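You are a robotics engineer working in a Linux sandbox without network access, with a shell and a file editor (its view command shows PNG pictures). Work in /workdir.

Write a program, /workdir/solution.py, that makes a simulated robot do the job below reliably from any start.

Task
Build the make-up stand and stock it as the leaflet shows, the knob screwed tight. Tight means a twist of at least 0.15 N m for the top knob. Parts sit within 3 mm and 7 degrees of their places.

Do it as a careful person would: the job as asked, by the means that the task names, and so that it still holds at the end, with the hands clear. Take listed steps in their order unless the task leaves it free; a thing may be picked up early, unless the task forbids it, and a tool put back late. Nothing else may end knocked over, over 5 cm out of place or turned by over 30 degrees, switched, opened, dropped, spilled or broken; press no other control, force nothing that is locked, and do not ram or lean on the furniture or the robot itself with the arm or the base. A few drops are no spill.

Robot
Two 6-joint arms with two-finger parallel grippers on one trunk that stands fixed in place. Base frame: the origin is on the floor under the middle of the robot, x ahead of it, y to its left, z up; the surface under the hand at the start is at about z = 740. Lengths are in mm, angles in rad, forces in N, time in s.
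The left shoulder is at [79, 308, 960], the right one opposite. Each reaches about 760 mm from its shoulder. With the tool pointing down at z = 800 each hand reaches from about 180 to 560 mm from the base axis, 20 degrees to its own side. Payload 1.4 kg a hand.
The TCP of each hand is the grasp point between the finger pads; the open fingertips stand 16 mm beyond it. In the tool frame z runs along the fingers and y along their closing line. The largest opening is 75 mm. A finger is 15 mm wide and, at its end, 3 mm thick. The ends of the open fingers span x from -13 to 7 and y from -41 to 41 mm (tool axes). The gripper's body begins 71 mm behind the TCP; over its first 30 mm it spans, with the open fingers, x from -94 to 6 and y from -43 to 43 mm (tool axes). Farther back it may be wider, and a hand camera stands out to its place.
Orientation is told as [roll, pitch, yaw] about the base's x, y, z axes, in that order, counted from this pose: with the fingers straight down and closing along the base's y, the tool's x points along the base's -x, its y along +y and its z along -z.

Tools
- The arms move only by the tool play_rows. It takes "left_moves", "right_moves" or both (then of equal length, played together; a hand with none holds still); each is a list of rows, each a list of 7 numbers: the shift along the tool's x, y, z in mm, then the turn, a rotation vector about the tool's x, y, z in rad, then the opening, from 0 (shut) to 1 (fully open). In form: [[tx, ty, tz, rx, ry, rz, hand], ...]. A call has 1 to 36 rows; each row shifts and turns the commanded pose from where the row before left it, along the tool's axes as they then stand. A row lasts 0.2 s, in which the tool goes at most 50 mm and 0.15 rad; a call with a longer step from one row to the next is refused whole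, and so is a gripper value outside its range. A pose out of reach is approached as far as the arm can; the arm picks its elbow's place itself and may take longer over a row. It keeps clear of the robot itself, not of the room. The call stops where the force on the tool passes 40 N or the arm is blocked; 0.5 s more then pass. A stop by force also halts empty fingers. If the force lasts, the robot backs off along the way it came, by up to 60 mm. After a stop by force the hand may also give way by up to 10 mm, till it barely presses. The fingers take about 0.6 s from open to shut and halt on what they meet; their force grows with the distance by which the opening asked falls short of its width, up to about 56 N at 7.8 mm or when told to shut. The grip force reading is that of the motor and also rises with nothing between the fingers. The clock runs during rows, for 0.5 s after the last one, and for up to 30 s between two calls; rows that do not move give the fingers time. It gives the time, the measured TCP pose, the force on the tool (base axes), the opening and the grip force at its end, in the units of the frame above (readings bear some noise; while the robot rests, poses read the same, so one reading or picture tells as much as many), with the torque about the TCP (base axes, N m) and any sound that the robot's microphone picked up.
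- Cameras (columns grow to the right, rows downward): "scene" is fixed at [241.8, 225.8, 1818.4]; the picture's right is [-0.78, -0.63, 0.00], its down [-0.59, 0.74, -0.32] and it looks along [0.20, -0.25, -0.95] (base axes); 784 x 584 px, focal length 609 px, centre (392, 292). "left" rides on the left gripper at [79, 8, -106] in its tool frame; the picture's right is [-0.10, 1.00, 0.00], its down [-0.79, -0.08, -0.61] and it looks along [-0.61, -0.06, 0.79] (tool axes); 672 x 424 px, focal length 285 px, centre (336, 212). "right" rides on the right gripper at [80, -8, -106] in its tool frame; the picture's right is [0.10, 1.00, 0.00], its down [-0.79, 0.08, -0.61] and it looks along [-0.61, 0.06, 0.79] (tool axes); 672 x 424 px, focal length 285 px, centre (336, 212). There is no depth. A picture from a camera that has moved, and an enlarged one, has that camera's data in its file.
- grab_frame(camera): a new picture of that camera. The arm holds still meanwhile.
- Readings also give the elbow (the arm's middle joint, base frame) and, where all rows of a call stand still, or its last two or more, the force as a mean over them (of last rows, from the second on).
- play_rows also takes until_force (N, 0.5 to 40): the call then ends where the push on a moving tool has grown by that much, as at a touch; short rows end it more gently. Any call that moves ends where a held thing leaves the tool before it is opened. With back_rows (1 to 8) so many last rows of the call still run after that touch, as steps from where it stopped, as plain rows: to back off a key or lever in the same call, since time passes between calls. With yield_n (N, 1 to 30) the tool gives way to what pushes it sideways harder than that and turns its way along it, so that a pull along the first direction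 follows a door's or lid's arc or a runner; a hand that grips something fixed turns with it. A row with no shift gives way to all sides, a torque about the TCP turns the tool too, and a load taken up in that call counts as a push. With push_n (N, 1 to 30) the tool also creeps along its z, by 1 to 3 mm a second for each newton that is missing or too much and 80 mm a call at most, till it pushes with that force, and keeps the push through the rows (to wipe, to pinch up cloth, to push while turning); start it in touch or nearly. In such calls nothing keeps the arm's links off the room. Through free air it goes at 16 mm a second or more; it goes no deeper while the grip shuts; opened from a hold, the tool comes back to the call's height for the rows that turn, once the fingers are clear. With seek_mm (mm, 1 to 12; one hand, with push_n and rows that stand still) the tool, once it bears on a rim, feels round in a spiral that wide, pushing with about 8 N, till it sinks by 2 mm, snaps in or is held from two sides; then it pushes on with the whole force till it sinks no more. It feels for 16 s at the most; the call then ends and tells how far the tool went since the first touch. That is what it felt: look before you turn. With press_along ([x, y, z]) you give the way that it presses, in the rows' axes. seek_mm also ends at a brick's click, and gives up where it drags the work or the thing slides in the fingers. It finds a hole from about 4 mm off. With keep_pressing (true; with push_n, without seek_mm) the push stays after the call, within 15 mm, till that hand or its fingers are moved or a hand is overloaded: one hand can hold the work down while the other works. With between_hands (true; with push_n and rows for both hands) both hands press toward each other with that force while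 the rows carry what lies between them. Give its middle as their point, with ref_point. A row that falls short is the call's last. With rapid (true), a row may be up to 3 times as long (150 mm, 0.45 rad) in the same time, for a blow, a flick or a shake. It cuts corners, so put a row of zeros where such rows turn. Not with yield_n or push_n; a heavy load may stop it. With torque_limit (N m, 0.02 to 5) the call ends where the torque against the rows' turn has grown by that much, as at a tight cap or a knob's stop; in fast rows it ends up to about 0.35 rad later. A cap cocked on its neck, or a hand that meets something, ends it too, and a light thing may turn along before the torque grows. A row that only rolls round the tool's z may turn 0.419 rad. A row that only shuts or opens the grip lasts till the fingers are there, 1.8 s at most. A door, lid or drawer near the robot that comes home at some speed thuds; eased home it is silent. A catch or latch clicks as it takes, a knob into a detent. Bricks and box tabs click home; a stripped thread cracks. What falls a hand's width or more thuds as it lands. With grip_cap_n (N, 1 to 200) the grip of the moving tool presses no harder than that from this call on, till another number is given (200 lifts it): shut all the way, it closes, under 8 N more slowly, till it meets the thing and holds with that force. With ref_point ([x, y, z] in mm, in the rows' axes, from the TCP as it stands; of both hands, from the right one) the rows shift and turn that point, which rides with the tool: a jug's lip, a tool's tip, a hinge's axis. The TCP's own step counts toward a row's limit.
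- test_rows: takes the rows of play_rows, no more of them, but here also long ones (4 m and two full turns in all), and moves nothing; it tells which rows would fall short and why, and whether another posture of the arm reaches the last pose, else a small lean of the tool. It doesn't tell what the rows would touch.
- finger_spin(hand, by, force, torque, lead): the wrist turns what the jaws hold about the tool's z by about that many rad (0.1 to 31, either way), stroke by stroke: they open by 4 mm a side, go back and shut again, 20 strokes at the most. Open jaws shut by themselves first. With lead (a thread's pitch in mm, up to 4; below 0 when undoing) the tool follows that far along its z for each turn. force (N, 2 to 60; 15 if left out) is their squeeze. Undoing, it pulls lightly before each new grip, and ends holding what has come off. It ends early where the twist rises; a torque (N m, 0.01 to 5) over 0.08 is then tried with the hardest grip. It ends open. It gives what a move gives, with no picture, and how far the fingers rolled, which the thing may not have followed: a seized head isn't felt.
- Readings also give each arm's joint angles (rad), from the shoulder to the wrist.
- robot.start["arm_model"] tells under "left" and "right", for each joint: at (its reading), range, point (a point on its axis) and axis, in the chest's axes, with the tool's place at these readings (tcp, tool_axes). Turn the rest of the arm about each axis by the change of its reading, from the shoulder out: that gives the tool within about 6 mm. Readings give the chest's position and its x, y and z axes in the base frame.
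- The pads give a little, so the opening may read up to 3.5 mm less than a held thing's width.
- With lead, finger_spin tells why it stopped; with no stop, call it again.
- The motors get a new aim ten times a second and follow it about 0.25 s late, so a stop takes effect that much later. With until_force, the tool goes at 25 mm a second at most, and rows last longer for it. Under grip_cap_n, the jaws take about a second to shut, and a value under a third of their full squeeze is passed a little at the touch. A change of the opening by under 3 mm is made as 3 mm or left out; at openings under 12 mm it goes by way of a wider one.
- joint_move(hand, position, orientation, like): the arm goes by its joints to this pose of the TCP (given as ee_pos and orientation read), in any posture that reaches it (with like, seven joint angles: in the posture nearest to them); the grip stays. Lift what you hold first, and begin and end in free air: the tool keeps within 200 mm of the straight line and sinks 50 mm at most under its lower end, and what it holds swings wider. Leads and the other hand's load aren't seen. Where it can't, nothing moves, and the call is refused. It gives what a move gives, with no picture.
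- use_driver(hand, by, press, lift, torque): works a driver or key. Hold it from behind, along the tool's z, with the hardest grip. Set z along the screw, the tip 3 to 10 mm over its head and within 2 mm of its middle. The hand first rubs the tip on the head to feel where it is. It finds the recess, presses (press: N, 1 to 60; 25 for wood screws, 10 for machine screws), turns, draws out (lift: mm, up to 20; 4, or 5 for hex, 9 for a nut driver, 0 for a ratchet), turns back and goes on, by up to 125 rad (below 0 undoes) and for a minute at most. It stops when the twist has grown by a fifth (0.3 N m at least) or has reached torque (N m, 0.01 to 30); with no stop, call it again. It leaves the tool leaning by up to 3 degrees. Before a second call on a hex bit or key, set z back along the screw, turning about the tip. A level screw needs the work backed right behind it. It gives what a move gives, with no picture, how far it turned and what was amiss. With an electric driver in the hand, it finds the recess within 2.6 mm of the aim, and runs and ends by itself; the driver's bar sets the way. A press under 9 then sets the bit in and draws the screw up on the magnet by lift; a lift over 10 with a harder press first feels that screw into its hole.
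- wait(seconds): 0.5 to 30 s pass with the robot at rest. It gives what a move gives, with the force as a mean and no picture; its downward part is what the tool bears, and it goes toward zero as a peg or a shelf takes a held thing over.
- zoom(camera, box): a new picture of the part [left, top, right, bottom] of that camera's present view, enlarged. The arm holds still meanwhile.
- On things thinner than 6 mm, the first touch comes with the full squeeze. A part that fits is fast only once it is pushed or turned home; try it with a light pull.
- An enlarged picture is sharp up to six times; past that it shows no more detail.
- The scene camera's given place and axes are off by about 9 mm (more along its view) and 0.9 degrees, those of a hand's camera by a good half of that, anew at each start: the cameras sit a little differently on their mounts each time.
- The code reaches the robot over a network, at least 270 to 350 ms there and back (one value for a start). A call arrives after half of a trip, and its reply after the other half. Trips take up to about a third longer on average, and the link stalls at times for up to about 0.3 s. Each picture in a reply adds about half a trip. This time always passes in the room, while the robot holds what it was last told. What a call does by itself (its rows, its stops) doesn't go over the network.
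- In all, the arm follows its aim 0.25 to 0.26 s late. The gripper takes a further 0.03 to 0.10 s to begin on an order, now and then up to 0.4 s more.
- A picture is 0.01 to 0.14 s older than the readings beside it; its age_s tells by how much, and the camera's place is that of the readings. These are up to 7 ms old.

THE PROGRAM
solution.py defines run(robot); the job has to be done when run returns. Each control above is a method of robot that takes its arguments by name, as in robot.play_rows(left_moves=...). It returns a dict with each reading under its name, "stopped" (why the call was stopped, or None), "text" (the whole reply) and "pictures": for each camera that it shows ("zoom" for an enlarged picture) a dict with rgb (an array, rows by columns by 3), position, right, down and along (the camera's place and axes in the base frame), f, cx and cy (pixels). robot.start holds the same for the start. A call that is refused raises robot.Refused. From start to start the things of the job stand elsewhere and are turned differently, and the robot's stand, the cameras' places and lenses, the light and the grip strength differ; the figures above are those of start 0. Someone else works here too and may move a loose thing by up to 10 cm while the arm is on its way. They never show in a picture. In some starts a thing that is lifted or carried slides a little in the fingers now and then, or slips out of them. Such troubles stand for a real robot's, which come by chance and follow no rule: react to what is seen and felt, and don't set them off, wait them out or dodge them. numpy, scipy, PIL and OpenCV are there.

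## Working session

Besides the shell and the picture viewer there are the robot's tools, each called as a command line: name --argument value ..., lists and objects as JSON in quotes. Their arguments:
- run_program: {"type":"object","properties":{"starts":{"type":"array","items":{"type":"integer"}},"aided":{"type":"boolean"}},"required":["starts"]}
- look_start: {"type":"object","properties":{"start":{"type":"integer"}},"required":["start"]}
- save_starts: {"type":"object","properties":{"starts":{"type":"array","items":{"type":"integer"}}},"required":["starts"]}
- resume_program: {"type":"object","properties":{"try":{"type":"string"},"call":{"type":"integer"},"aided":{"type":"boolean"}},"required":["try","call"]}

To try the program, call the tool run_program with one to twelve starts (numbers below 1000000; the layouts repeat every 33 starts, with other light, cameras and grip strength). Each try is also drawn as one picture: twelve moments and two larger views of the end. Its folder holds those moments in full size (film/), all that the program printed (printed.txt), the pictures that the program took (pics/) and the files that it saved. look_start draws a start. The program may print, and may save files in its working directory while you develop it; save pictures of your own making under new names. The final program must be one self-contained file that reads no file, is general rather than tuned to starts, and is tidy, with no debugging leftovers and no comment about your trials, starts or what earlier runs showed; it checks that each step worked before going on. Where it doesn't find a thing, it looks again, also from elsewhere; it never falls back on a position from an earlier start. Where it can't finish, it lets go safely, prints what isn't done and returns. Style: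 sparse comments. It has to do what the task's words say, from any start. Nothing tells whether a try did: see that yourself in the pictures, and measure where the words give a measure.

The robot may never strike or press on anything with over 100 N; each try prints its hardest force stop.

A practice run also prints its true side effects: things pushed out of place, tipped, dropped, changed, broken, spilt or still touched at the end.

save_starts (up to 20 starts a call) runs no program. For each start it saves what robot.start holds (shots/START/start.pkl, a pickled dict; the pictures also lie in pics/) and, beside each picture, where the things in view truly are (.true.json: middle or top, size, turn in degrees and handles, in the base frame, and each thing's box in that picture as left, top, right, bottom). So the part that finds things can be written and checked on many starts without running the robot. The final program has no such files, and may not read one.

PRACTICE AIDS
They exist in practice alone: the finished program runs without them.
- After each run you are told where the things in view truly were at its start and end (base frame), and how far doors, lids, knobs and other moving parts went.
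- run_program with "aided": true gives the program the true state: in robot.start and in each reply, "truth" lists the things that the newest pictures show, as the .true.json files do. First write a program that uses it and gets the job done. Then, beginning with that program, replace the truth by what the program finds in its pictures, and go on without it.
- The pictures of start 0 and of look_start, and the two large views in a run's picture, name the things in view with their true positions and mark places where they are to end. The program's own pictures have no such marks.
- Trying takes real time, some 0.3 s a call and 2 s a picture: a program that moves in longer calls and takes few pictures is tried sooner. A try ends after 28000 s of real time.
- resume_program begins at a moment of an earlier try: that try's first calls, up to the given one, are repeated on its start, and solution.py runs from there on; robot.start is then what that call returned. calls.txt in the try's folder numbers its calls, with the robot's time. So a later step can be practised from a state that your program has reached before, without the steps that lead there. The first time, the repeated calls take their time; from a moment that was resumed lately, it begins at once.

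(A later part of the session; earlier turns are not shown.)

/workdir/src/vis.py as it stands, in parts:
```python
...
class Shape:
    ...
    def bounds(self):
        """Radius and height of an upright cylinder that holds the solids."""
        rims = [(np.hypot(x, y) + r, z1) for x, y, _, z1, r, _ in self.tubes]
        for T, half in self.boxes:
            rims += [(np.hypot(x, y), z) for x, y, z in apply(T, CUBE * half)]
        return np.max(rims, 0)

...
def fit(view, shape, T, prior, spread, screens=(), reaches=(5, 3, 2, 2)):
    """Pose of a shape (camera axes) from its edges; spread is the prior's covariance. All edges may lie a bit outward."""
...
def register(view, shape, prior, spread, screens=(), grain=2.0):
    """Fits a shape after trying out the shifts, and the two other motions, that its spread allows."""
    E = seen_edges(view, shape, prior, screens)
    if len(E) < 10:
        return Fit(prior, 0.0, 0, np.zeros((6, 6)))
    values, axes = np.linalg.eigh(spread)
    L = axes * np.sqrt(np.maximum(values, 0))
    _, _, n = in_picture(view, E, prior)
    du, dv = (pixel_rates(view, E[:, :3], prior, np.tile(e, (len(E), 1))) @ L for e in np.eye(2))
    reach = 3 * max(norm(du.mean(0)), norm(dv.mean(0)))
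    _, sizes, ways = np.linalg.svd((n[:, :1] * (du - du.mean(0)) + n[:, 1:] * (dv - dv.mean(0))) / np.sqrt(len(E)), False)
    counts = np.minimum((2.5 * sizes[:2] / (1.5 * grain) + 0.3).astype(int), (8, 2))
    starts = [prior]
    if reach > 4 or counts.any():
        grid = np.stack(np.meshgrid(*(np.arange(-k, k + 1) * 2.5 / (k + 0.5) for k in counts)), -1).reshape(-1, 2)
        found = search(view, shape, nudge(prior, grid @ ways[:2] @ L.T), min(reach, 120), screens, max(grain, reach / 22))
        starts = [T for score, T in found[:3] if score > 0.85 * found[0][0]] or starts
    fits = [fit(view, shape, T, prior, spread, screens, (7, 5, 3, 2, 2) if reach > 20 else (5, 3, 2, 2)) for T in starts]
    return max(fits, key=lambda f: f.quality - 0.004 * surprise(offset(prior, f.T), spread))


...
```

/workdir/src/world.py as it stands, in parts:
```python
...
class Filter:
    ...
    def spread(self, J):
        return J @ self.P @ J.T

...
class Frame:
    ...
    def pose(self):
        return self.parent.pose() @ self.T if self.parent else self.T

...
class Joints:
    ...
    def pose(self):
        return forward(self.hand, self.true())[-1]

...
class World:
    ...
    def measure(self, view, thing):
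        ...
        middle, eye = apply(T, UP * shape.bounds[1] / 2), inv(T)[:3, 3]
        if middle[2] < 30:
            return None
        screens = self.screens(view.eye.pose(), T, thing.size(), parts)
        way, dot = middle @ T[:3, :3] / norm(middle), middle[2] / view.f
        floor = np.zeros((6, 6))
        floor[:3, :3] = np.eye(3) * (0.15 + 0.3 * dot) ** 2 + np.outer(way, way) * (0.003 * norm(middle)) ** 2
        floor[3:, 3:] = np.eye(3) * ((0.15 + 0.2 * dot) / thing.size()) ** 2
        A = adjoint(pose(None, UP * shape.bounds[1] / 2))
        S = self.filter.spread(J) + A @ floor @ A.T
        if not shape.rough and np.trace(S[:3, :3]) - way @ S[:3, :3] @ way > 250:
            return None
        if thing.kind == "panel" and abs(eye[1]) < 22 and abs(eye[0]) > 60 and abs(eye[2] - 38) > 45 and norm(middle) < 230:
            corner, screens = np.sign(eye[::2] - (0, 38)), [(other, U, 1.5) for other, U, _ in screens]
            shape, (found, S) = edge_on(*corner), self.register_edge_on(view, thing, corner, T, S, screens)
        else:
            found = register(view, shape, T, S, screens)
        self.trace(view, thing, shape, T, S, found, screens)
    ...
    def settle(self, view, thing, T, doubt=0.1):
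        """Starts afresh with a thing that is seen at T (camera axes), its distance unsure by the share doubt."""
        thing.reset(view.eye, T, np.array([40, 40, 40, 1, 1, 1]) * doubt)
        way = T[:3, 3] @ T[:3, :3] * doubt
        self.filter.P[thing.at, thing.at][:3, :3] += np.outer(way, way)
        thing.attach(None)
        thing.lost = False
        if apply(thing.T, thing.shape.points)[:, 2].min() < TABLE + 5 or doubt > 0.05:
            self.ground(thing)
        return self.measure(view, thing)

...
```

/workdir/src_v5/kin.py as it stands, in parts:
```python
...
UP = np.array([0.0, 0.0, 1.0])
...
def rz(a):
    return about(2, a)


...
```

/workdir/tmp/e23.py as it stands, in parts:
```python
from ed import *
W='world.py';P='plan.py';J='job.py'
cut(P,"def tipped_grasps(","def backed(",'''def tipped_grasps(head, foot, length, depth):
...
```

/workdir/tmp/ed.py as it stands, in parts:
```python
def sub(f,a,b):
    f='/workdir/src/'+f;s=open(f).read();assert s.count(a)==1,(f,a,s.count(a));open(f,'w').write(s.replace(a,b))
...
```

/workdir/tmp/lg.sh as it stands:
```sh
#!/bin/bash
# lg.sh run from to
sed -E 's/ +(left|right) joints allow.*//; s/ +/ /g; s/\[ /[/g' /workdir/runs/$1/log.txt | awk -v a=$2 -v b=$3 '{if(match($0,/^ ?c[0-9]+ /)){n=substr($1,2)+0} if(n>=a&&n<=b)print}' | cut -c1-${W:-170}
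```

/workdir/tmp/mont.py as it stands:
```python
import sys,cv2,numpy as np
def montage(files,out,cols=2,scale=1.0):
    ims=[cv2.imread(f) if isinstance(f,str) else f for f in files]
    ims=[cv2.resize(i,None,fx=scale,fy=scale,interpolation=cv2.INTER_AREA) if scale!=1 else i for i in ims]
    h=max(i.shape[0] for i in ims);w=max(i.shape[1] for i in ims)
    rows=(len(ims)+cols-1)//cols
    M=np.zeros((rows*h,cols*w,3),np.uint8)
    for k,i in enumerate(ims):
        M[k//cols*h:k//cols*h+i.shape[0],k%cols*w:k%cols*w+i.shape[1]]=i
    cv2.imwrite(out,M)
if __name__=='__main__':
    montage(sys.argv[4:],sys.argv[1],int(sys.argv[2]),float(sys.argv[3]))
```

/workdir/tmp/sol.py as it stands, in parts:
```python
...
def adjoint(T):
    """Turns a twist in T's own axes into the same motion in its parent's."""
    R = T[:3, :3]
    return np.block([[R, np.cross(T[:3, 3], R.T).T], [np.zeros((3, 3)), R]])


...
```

```bash
cd /workdir; cat > tmp/e1.py <<'E'
from ed import *
sub('vis.py','''    fits = [fit(view, shape, T, prior, spread, screens, (7''','''    if shape.ridges:
        steps = min(int(2.5 * np.sqrt(spread[5, 5]) / 0.13 + 0.5), 6)
        starts = starts[0] @ pose(rz(np.arange(-steps, steps + 1) * 0.13))
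    fits = [fit(view, shape, T, prior, spread, screens, (7''')
sub('world.py','''        A = adjoint(pose(None, UP * shape.bounds[1] / 2))
        S = self.filter''','''        if thing.kind == "base":
            floor[5, 5] = min(0.03 + 0.25 * dot ** 2, 0.6) ** 2  # the post's turn shows only faintly
        A = adjoint(pose(None, UP * shape.bounds[1] / 2))
        S = self.filter''')
sub('world.py','np.array([40, 40, 40, 1, 1, 1]) * doubt','np.array([40, 40, 40, 1, 1, 5 if thing.kind == "base" else 1]) * doubt')
E
PYTHONPATH=/workdir/tmp python tmp/e1.py; W=150 tmp/lg.sh 034_start13 139 238 | grep -v " play \|join" | cut -c1-190
```

```text
 p62 left f285 rac:0.95/252/s6/d2.5 pan:1.00/49/s0/d0.4 pan:0.96/74/s0/d0.4 jar:0.84/95/s2/d1.0 jar:0.85/52/s1/d0.6
## c141 t247 seen True [-0.1 0.3 0. ]
 p63 left f505 pan:0.96/74/s2/d1.2
## c144 t252 at grasp [0.5 2. 0.4] [-0.4 -0. -0.7]
## c145 t254 at grasp [0.9 0.4 1.4] [-0.2 0.2 -0.1]
## c146 t255 gap 4.1 of 5
 p64 left f431 pan*:0.98/59/s1/d1.2
 p65 left f285 lar:0.91/287/s3/d2.1 sma:0.97/319/s2/d1.8 bas:0.81/90/s0/d0.3 pan*:0.85/60/s0/d0.2 pan:0.86/59/s1/d0.4 jar:0.83/96/s1/d1.0 var:0.88/83/
## c150 t265 look True True [-5.3 -0.4 117.1] [0. 0.8 0.5]
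 p66 left f483 lar:0.46/201/s7/d2.3 bas:0.14/86/s11/d3.2 pan*:0.27/30/s0/d0.1
## c154 t273 look False False [1.6 3. 21.7] [0.2 -0.3 -0.6]
 p67 left f494 lar:0.49/213/s6/d2.3 bas:0.15/80/s1/d1.1 pan*:0.26/27/s0/d0.1
## c158 t280 look False False [-0.6 2.5 19.6] [0.5 0.1 -0.4]
 p68 left f494 lar:0.45/215/s4/d1.9 bas:0.18/79/s0/d0.7 pan*:0.19/27/s0/d0.0
## c160 t282 look False False [-0.9 1.8 20.1] [0.5 0.2 -0.3]
 p69 left f496 lar:0.47/221/s5/d2.2 bas:0.26/80/s0/d0.3 pan*:0.30/27/s0/d0.2
## c162 t285 look False False [-1.2 1.2 20.4] [0.4 0.2 -0.2]
 p70 left f499 lar:0.53/209/s6/d2.3 bas:0.29/80/s2/d0.1 pan*:0.00/21/s0/d0.1
## c164 t287 look False True [0.8 1.2 12.2] [0.6 -0.1 0.2]
 p71 left f501 lar:0.54/220/s5/d2.0 bas:0.33/79/s1/d0.2
## c166 t289 look False True [1.3 1.1 9.2] [0.6 -0.2 0.6]
## c167 t291 wedge [3.2 -0.6] [2. -0.1 10.6]
 p72 left f505 lar:0.53/220/s4/d1.8 bas:0.32/77/s2/d0.4
## c169 t293 look False True [1.6 -0.6 5. ] [0.3 0.5 0.4]
 p73 left f503 lar:0.56/219/s3/d1.3 bas:0.28/74/s2/d0.4
## c171 t295 look False True [1.8 -0.5 3.4] [0.3 0.4 0.6]
 p74 left f285 lar:0.25/326/s5/d3.7 bas:0.43/84/s1/d1.1 pan:0.74/38/s0/d0.4 pan:0.44/18/s0/d0.4 pan:0.05/56/s0/d0.1 pan:0.05/56/s0/d0.1
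## c175 t303 put [1.6 -2.7 -0.5] [-0.3 0.1 1.3]
 p75 left f430 lar:0.21/253/s5/d4.1 bas:0.02/45/s0/d0.4 pan:0.45/44/s2/d2.9 pan:0.14/59/s1/d4.1 pan:0.04/53/s0/d0.6 pan:0.45/44/s2/d2.9 pan:0.14/59/s1
## c178 t309 confirm 0.70 [26.4 2. 16.4]
 p76 left f285 lar:0.22/323/s12/d5.7 bas:0.63/83/s1/d1.0 pan:0.39/51/s0/d0.3 pan:0.85/26/s2/d5.1 pan:0.28/57/s3/d1.3 pan:0.28/57/s3/d1.3
## c180 t314 confirm 0.85 [27.6 5.1 12.7]
 p77 left f435 lar:0.17/238/s12/d6.0 bas:0.00/64/s0/d0.3 pan:0.47/53/s1/d1.1 pan:0.96/45/s4/d3.8 pan:0.07/55/s0/d0.6 pan:0.46/54/s1/d1.3 pan:0.07/55/s
## c182 t317 confirm 0.96 [29.7 3. 13.8]
## c182 t317 review panel
 p78 left f401 lar:0.27/353/s10/d5.4 bas:0.32/74/s10/d5.7 pan:0.55/55/s0/d0.6 pan:0.07/60/s0/d0.8 pan:0.07/60/s0/d0.8
## c184 t321 confirm 0.55 [-0.1 -0.2 -0.2]
 p79 left f357 lar:0.19/394/s11/d5.6 bas:0.60/77/s5/d3.0 pan:0.63/41/s3/d4.1 pan:0.24/54/s2/d0.9 lar:0.20/405/s7/d3.7 lar:0.86/433/s3/d16.4 pan:0.98/5
## c186 t325 confirm 0.63 [1.6 -0.6 -3.3]
 p80 left f350 lar:0.91/321/s1/d1.1 bas:0.98/65/s1/d0.4 pan:1.00/54/s3/d2.9 pan:1.00/56/s1/d0.6
## c188 t330 confirm 1.00 [1. -0.6 -0.6]
CHECKPOINT 188 real 640
 p81 scene f941 rac:0.99/215/s6/d1.5 bas:1.00/27/s0/d0.5 kno:0.98/48/s0/d0.5 jar:0.77/97/s0/d0.9 jar:0.71/96/s0/d0.6 jar:0.73/95/s0/d0.7 var:0.86/86/s
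## c189 t330 MOVE panel [381.9 -21.6] left lean 0 score 32 to [375.8 24.7 758.3]
 p82 left f285 lar:0.97/172/s3/d2.0 sma:0.96/342/s2/d1.2 bas:0.90/78/s1/d0.6 pan:1.00/30/s3/d1.9 pan:1.00/46/s2/d1.0 jar:0.87/97/s1/d0.7 var:0.85/55/s
## c191 t335 seen True [0.9 -0.9 -0.1]
 p83 left f546 pan:0.84/19/s1/d1.0
## c194 t340 at grasp [-2.5 -0.2 -0.9] [0.2 -0.9 0.9]
## c195 t342 gap 4.1 of 5
 p85 left f285 lar:0.88/321/s35/d1.2 sma:0.95/130/s0/d0.6 bas:0.80/96/s1/d0.4 pan:1.00/18/s1/d0.4 pan*:0.77/60/s2/d2.2 pan:0.47/59/s2/d0.8 jar:0.84/96
## c199 t347 look True True [10.1 3. 53.4] [0. -6.5 1. ]
 p86 left f561 lar:0.47/236/s6/d2.0 bas:0.81/74/s2/d1.1 pan*:0.75/40/s0/d0.1
## c203 t354 look True True [-3.7 -0.8 17.2] [0.1 0.6 0. ]
 p87 left f553 lar:0.50/233/s3/d1.1 bas:0.74/70/s4/d1.6 pan*:0.78/45/s0/d0.2
## c205 t356 look True True [-1.3 1.5 22.7] [0.5 0.3 0.1]
 p88 left f559 lar:0.48/233/s3/d1.0 bas:0.76/70/s1/d0.7 pan*:0.79/42/s0/d0.2
## c207 t359 look True True [-2.4 0.2 20.9] [0.3 0.6 0.2]
 p89 left f559 lar:0.48/230/s4/d1.2 bas:0.76/67/s0/d0.3 pan*:0.79/43/s0/d0.0
## c209 t362 look True True [-1.8 -0.2 20.8] [0.3 0.5 0.1]
 p90 left f556 lar:0.46/230/s5/d1.4 bas:0.79/66/s1/d0.6 pan*:0.82/44/s0/d0.3
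## c211 t364 look True True [-1.1 0.6 21.6] [0.4 0.4 0.1]
 p91 left f559 lar:0.87/229/s27/d1.2 bas:0.75/68/s7/d1.1 pan*:0.82/40/s0/d0.2
## c213 t366 look True True [0. -0.2 12.5] [0.7 0.1 -1.9]
 p92 left f559 lar:0.87/220/s3/d1.4 bas:0.33/66/s3/d0.5 pan*:0.93/42/s1/d1.5
## c215 t369 look True True [-1.1 3.8 8.1] [0.8 0.9 -1. ]
## c216 t371 wedge [4.5 -1.9] [5.6 2.4 10.7]
 p93 left f539 lar:0.86/237/s5/d2.0 bas:0.46/71/s3/d0.6 pan*:0.82/40/s0/d0.5
## c218 t373 look True True [1.4 2.1 6.8] [0.4 0.4 0.2]
## c219 t375 wedge [7.6 -2.9] [9. 0.1 9.9]
 p94 left f527 lar:0.88/232/s1/d0.8 bas:0.82/67/s3/d0.6 pan*:0.91/44/s0/d0.5
## c221 t377 look True True [5.8 -0.5 7. ] [0.3 -0.3 -0.2]
 p95 left f524 lar:0.85/232/s1/d0.6 bas:0.79/67/s2/d0.2 pan*:0.77/43/s0/d0.5
## c223 t379 look True True [5.8 -0.7 6.1] [0.4 0. -0.3]
## c224 t382 wedge [8.6 -2.6] [11.1 0.7 10.4]
 p96 left f514 lar:0.89/227/s3/d1.3 bas:0.66/32/s0/d0.1 pan*:0.80/55/s0/d1.7
## c226 t383 look True True [11.6 1. 4.8] [0.7 -0.8 0.8]
 p97 left f285 lar:0.84/323/s3/d2.5 bas:0.86/97/s1/d0.3 pan:1.00/19/s0/d0.1 pan:1.00/37/s4/d2.3 pan:0.77/57/s0/d0.3
## c231 t393 put [10.2 0.5 -1.8] [0.7 -3.1 0.5]
 p98 left f429 lar:0.81/285/s6/d2.3 bas:0.89/38/s0/d0.1 pan:0.88/42/s1/d0.4 pan:0.60/57/s11/d9.4 pan:0.96/54/s2/d0.6
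## c233 t398 confirm 0.60 [17.1 0.6 4.3]
 p99 left f285 lar:0.93/310/s2/d1.4 bas:0.95/86/s1/d0.5 pan:0.92/24/s0/d0.3 pan:0.94/32/s0/d0.6 pan:1.00/57/s1/d0.6
## c235 t402 confirm 0.94 [17.2 0.3 3.9]
 p100 left f434 lar:0.92/226/s2/d1.3 bas:0.98/57/s0/d0.2 pan:0.96/57/s1/d0.4 pan:0.89/36/s0/d0.5 pan:0.98/55/s2/d0.4
## c237 t406 confirm 0.89 [17.5 0.5 4.3]
CHECKPOINT 237 real 762
 p101 scene f941 rac:0.99/215/s6/d1.4 bas:0.94/69/s0/d0.5 kno:0.98/48/s0/d0.5 jar:0.77/97/s0/d0.9 jar:0.70/96/s0/d0.5 jar:0.71/95/s0/d0.7 var:0.86/86/
## c238 t406 MOVE panel [379.6 7.9] left lean 15 score 33 to [426.3 74.8 758.1]
```

```bash
cd /workdir; W=170 tmp/lg.sh 034_start13 146 160 | grep "play\|join" | cut -c1-150; python tmp/mont.py tmp/m.png 2 1 runs/034_start13/ov/{065,066,070,074,086,093}.jpg
```

```text
 c146 t255 play l n1 [382. 416.8 810.6] F [-4.3 -2.2 2.1] tz 0.02 gap 4.1 52.3 
 c147 t257 play l n7 [378.8 415.8 834.6] F [0.7 0.2 -3.3] tz 0.04 gap 4.1 52.4 
 c149 t265 play l n30 [384.7 -9.3 945. ] F [5.5 -5.1 1.9] tz 0.06 gap 4.1 52.3 
 c151 t269 play l n10 [385.7 -25.1 863.9] F [-2.2 -3.8 2.5] tz 0.1 gap 4.1 51.3 
 c152 t271 play l n8 [388.3 -16.9 849. ] F [-2. -3.4 3. ] tz 0.05 gap 4.1 51.7 
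 c153 t273 play l n6 [389.7 -16.4 849.5] F [-1.3 -3.3 3.8] tz 0.04 gap 4.1 52.2 
 c155 t276 play l n6 [389.3 -16.5 848.9] F [-0.6 -4.1 4.2] tz -0.04 gap 4.1 52.3 
 c156 t278 play l n6 [389.1 -16.6 846.3] F [2.5 -7.8 1.5] tz -0.04 gap 4.1 52.4 
 c157 t280 play l n7 [388.7 -14.7 847.1] F [1. -5.4 2.5] tz -0.08 gap 4.1 52.0 
 c159 t282 play l n6 [388.2 -14.4 847.5] F [4.2 -8.6 2.7] tz -0.08 gap 4.1 51.4 
```

View /workdir/tmp/m.png

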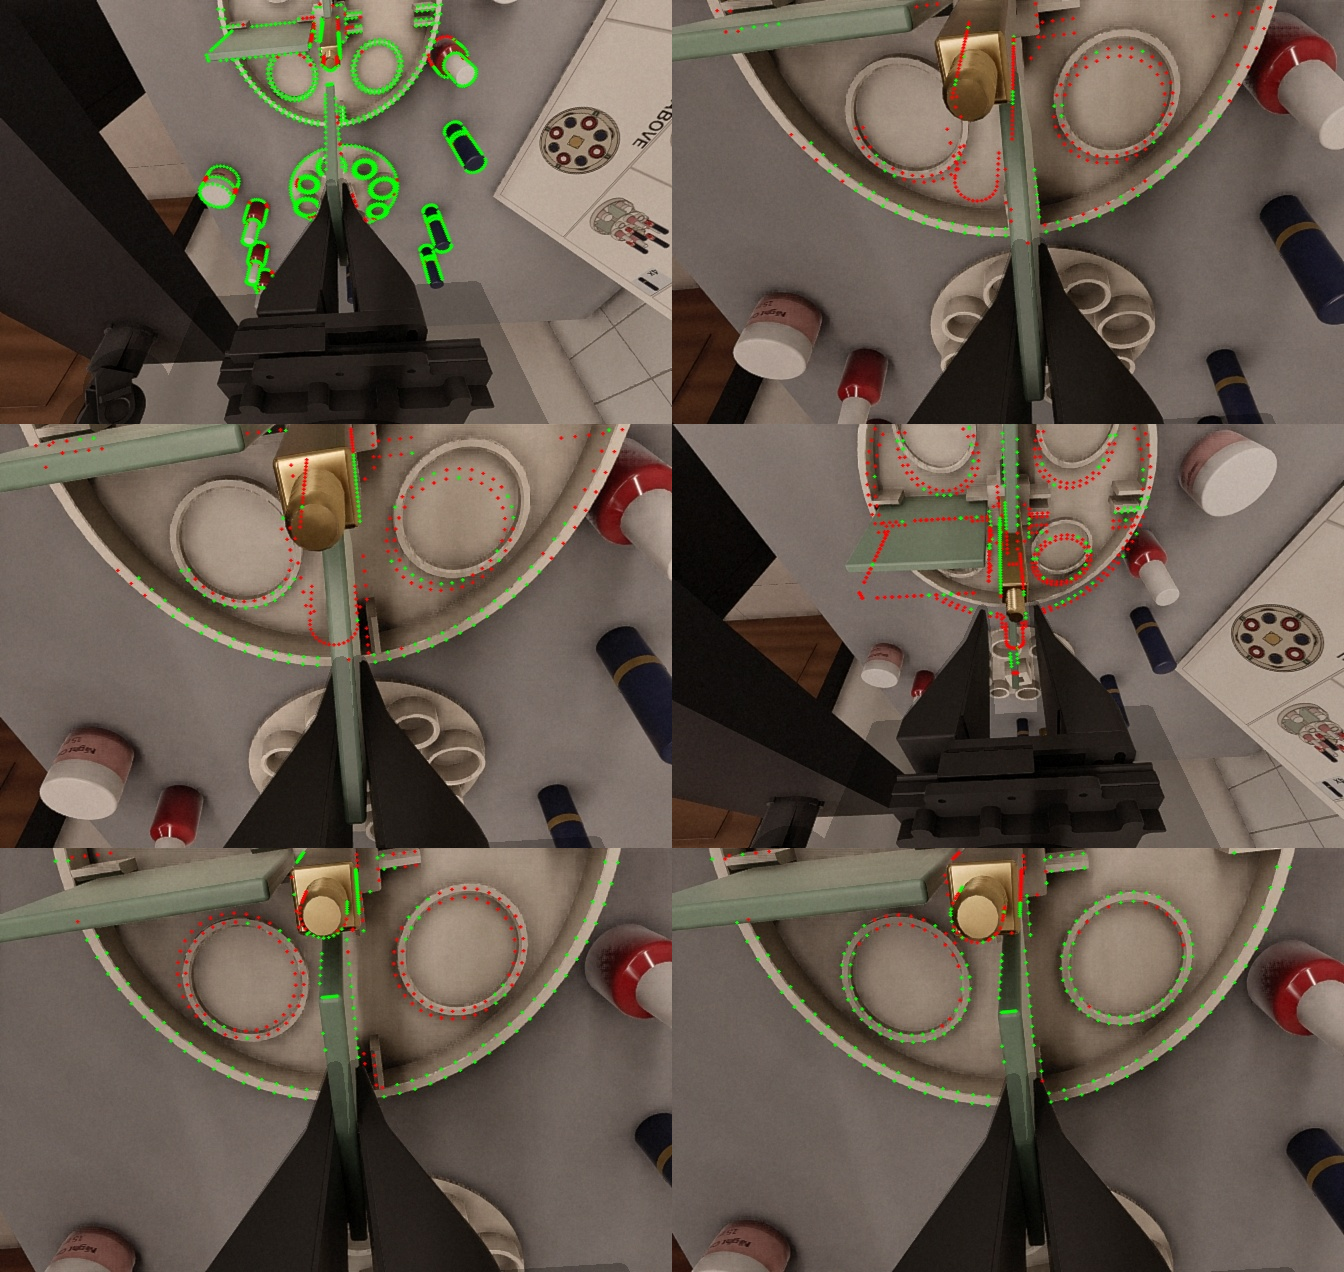

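```bash
cd /workdir; W=150 tmp/lg.sh 034_start43 80 104 | cut -c1-150; W=150 tmp/lg.sh 034_start51 782 800 | cut -c1-150
```

```text
 c80 t145 play l n1 [552.6 459.1 813.2] F [7.9 2.1 4.2] tz 0.03 gap 4.0 60.4 
## c80 t145 gap 4.0 of 5
 c81 t147 play l n6 [554.2 460. 841.3] F [-10.2 -2.6 -0.1] tz -0.02 gap 4.0 59.4 
 p36 left f384 pan*:1.00/63/s1/d1.9
 c83 t152 play l n19 [550.3 120.1 868.9] F [-10.9 3.1 -0.9] tz 0.02 gap 4.0 60.5 
 p37 left f285 lar:0.96/222/s2/d1.3 sma:0.99/151/s2/d1.8 bas:0.92/78/s0/d0.2 kno:1.00/51/s1/d0.9 pan*:0.89/62/s1/d0.5 var:0.79/34/s1/d0.6
## c84 t152 look True True [5.7 29.9 40.9] [1. -0.1 9.5]
 c85 t156 play l n7 [540.2 92.1 856.6] F [11.3 -4.1 0.1] tz 0.02 gap 4.0 60.1 
 c86 t157 play l n5 [541.9 90.4 847.1] F [11.1 -4.4 0.1] tz 0.0 gap 4.0 60.0 
 p38 left f439 lar:0.90/271/s6/d2.5 bas:0.97/93/s1/d0.4 pan*:1.00/31/s0/d0.2
## c87 t157 look True True [0. 1.8 17.7] [0.2 0.2 0.1]
 c88 t160 play l n7 [541.2 90.1 851.1] F [11.9 -4.4 -0.4] tz -0.03 gap 4.0 59.8 
 p39 left f439 lar:0.91/264/s3/d1.8 bas:0.98/92/s1/d0.3 pan*:1.00/30/s0/d0.1
## c89 t160 look True True [-0.4 1.6 21.4] [0.1 0.1 0.1]
 c90 t163 play l n6 [541.3 88.6 851.6] F [0.2 1.1 -2.7] tz 0.0 gap 4.0 60.2 
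 p40 left f437 lar:0.93/269/s1/d0.8 bas:0.99/91/s1/d0.2 pan*:1.00/24/s0/d0.1
## c91 t163 look True True [0.3 -0.8 22.4] [-0.2 -0.2 -0.1]
 c92 t165 play l n6 [540.9 89. 842.7] F [4.5 -1.7 -0.2] tz 0.03 gap 4.0 60.3 
 p41 left f449 lar:0.91/278/s1/d0.8 bas:0.98/85/s1/d0.2
## c93 t165 look False True [-0.6 -0.7 13.2] [-0.2 -0. -0.1]
 c94 t167 play l n2 [541.1 89.1 839.1] F [6.4 -2.8 1.1] tz -0.01 gap 4.0 60.3 
 p42 left f452 lar:0.92/276/s0/d0.3 bas:0.98/82/s0/d0.1
## c95 t167 look False True [-0.6 -0.5 9.9] [-0.2 -0.1 0. ]
 c96 t170 play l n5 [549.4 86.5 845.4] F [-11.7 5.1 -1. ] tz 0.02 gap 4.0 59.9 
## c96 t170 wedge [4.5 0.3] [9.8 -3. 15.9]
 c97 t171 play l n4 [550.4 86.9 840.1] F [7.9 -3.5 6.5] tz 0.04 gap 4.0 59.6 
 p43 left f416 lar:0.54/262/s4/d1.1 bas:0.39/84/s2/d0.5
## c98 t171 look False True [10.4 -2.9 10.8] [-0.7 -1.4 0.4]
 c99 t174 play l n5 [551.6 88. 845. ] F [-8.5 3.3 -1.6] tz 0.03 gap 4.0 59.8 
## c99 t174 wedge [5.5 1.7] [11.4 -1.5 15.8]
 c100 t175 play l n4 [552.1 88.7 841.1] F [-3.1 -0.6 5.3] tz 0.07 gap 4.0 59.6 
 p44 left f416 lar:0.95/238/s8/d1.8 bas:0.96/85/s1/d0.3 pan*:0.96/24/s0/d0.1
## c101 t175 look True True [12.9 -2.4 13.3] [-0.9 -1.5 0.6]
 c102 t178 play l n7 [551.6 89.8 843.8] F [5.5 -2.1 2.9] tz 0.02 gap 4.0 60.0 
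## c102 t178 wedge [6.5 2.9] [11. -0.4 15.2]
 c103 t180 play l n4 [552.7 89.4 840.4] F [7.1 -2.8 7.4] tz 0.02 gap 4.0 60.3 
 p45 left f416 lar:0.60/250/s4/d1.1 bas:0.68/87/s6/d0.5 pan*:0.78/23/s0/d0.2
## c104 t180 look True True [11.3 -1.3 11.7] [-0.6 -1.2 0.7]
 c782 t1445 play l n1 [541.9 528.9 813.5] F [10.4 2. 1.6] tz 0.05 gap 4.0 52.4 
## c782 t1445 gap 4.0 of 5
 c783 t1447 play l n6 [544.2 530.2 837.1] F [1.3 1.6 -3.9] tz 0.04 gap 4.0 52.3 
 p332 left f385 pan*:0.94/63/s3/d1.9
 c785 t1453 play l n19 [611.5 122.9 861.9] F [-11.4 3.2 -1.4] tz 0.02 gap 4.0 51.5 
 p333 left f285 lar:0.96/118/s0/d0.4 sma:1.00/268/s2/d1.3 bas:0.88/56/s0/d0.2 pan*:0.82/68/s0/d0.6 var:0.82/87/s1/d0.4
## c786 t1453 look True True [-1.2 28.3 34.8] [0.9 -0.1 7. ]
 c787 t1455 play l n4 [613.4 95. 860.1] F [-13.3 4.2 -1.2] tz 0.05 gap 4.0 52.3 
 c788 t1458 play l n6 [607.2 94.7 844.4] F [10.2 -4.1 1.4] tz 0.07 gap 4.0 52.0 
 c789 t1460 play l n7 [609.9 92.9 846. ] F [13. -4.3 0.2] tz 0.03 gap 4.0 52.3 
 p334 left f436 lar:0.94/181/s9/d2.4 bas:0.86/65/s2/d0.6 pan*:0.60/25/s0/d0.0
## c790 t1460 look True True [-2.9 1.2 17.3] [0.2 0.6 0. ]
 c791 t1463 play l n7 [610.8 91.7 848.2] F [12.9 -4.4 0. ] tz 0.04 gap 4.0 52.1 
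 p335 left f436 lar:0.97/175/s3/d1.1 bas:0.86/64/s0/d0.3 pan*:0.50/20/s0/d0.1
## c792 t1463 look False True [-1.9 0.3 19.3] [0.1 0.4 0. ]
 c793 t1466 play l n7 [611.7 92.1 851.8] F [1.6 -0.4 -1.7] tz 0.07 gap 4.0 51.8 
 p336 left f436 lar:0.98/162/s0/d0.2 bas:0.81/64/s0/d0.2 pan*:0.41/17/s0/d0.0
## c794 t1466 look False True [-0.9 -0.4 23.1] [-0.1 0.1 -0. ]
 c795 t1469 play l n6 [612.1 92.4 837.1] F [11.3 -5.1 -1.4] tz 0.04 gap 4.0 51.9 
 p337 left f436 lar:0.94/186/s1/d0.7 bas:0.98/57/s0/d0.2 pan*:0.33/15/s0/d0.0
## c796 t1469 look False True [-0.6 -0.5 8. ] [-0.1 0.1 0.1]
 c797 t1471 play l n4 [620.6 91.8 844.4] F [1.2 0. 1.4] tz 0.08 gap 4.0 52.0 
## c797 t1471 wedge [4.5 0.3] [9.9 -1.5 14.8]
 c798 t1473 play l n4 [622.7 90.8 840.7] F [8.4 -3.9 6.6] tz 0.04 gap 4.0 51.6 
 p338 left f436 lar:0.81/124/s6/d1.4 bas:0.43/47/s0/d0.1
## c799 t1473 look False True [12.9 -2.2 11.7] [-0.8 -2. 0.4]
 c800 t1476 play l n5 [620.7 91.4 843.7] F [-9.5 3.1 0.2] tz 0.05 gap 4.0 51.6 
## c800 t1476 wedge [5.5 1.3] [9.9 -1.6 14.8]
```

```bash
cd /workdir; wc -l src/*.py; cat solution.py; ls runs | tail -20
```

```text
    97 src/arm.py
    36 src/dev.py
    13 src/draw.py
   659 src/job.py
   145 src/kin.py
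   439 src/plan.py
    81 src/rig.py
   216 src/shapes.py
   435 src/vis.py
   491 src/world.py
    35 src/x1.py
  2647 total
import sys;sys.path.insert(0,'/workdir/src')
from rig import *
def body(j):
    j.build();j.finish()
def run(robot): start(robot,body)
033_start10
033_start11
033_start17
033_start2
033_start3
033_start5
033_start7
033_start9
034_start13
034_start17
034_start33
034_start36
034_start37
034_start40
034_start41
034_start42
034_start43
034_start48
034_start5
034_start51
```

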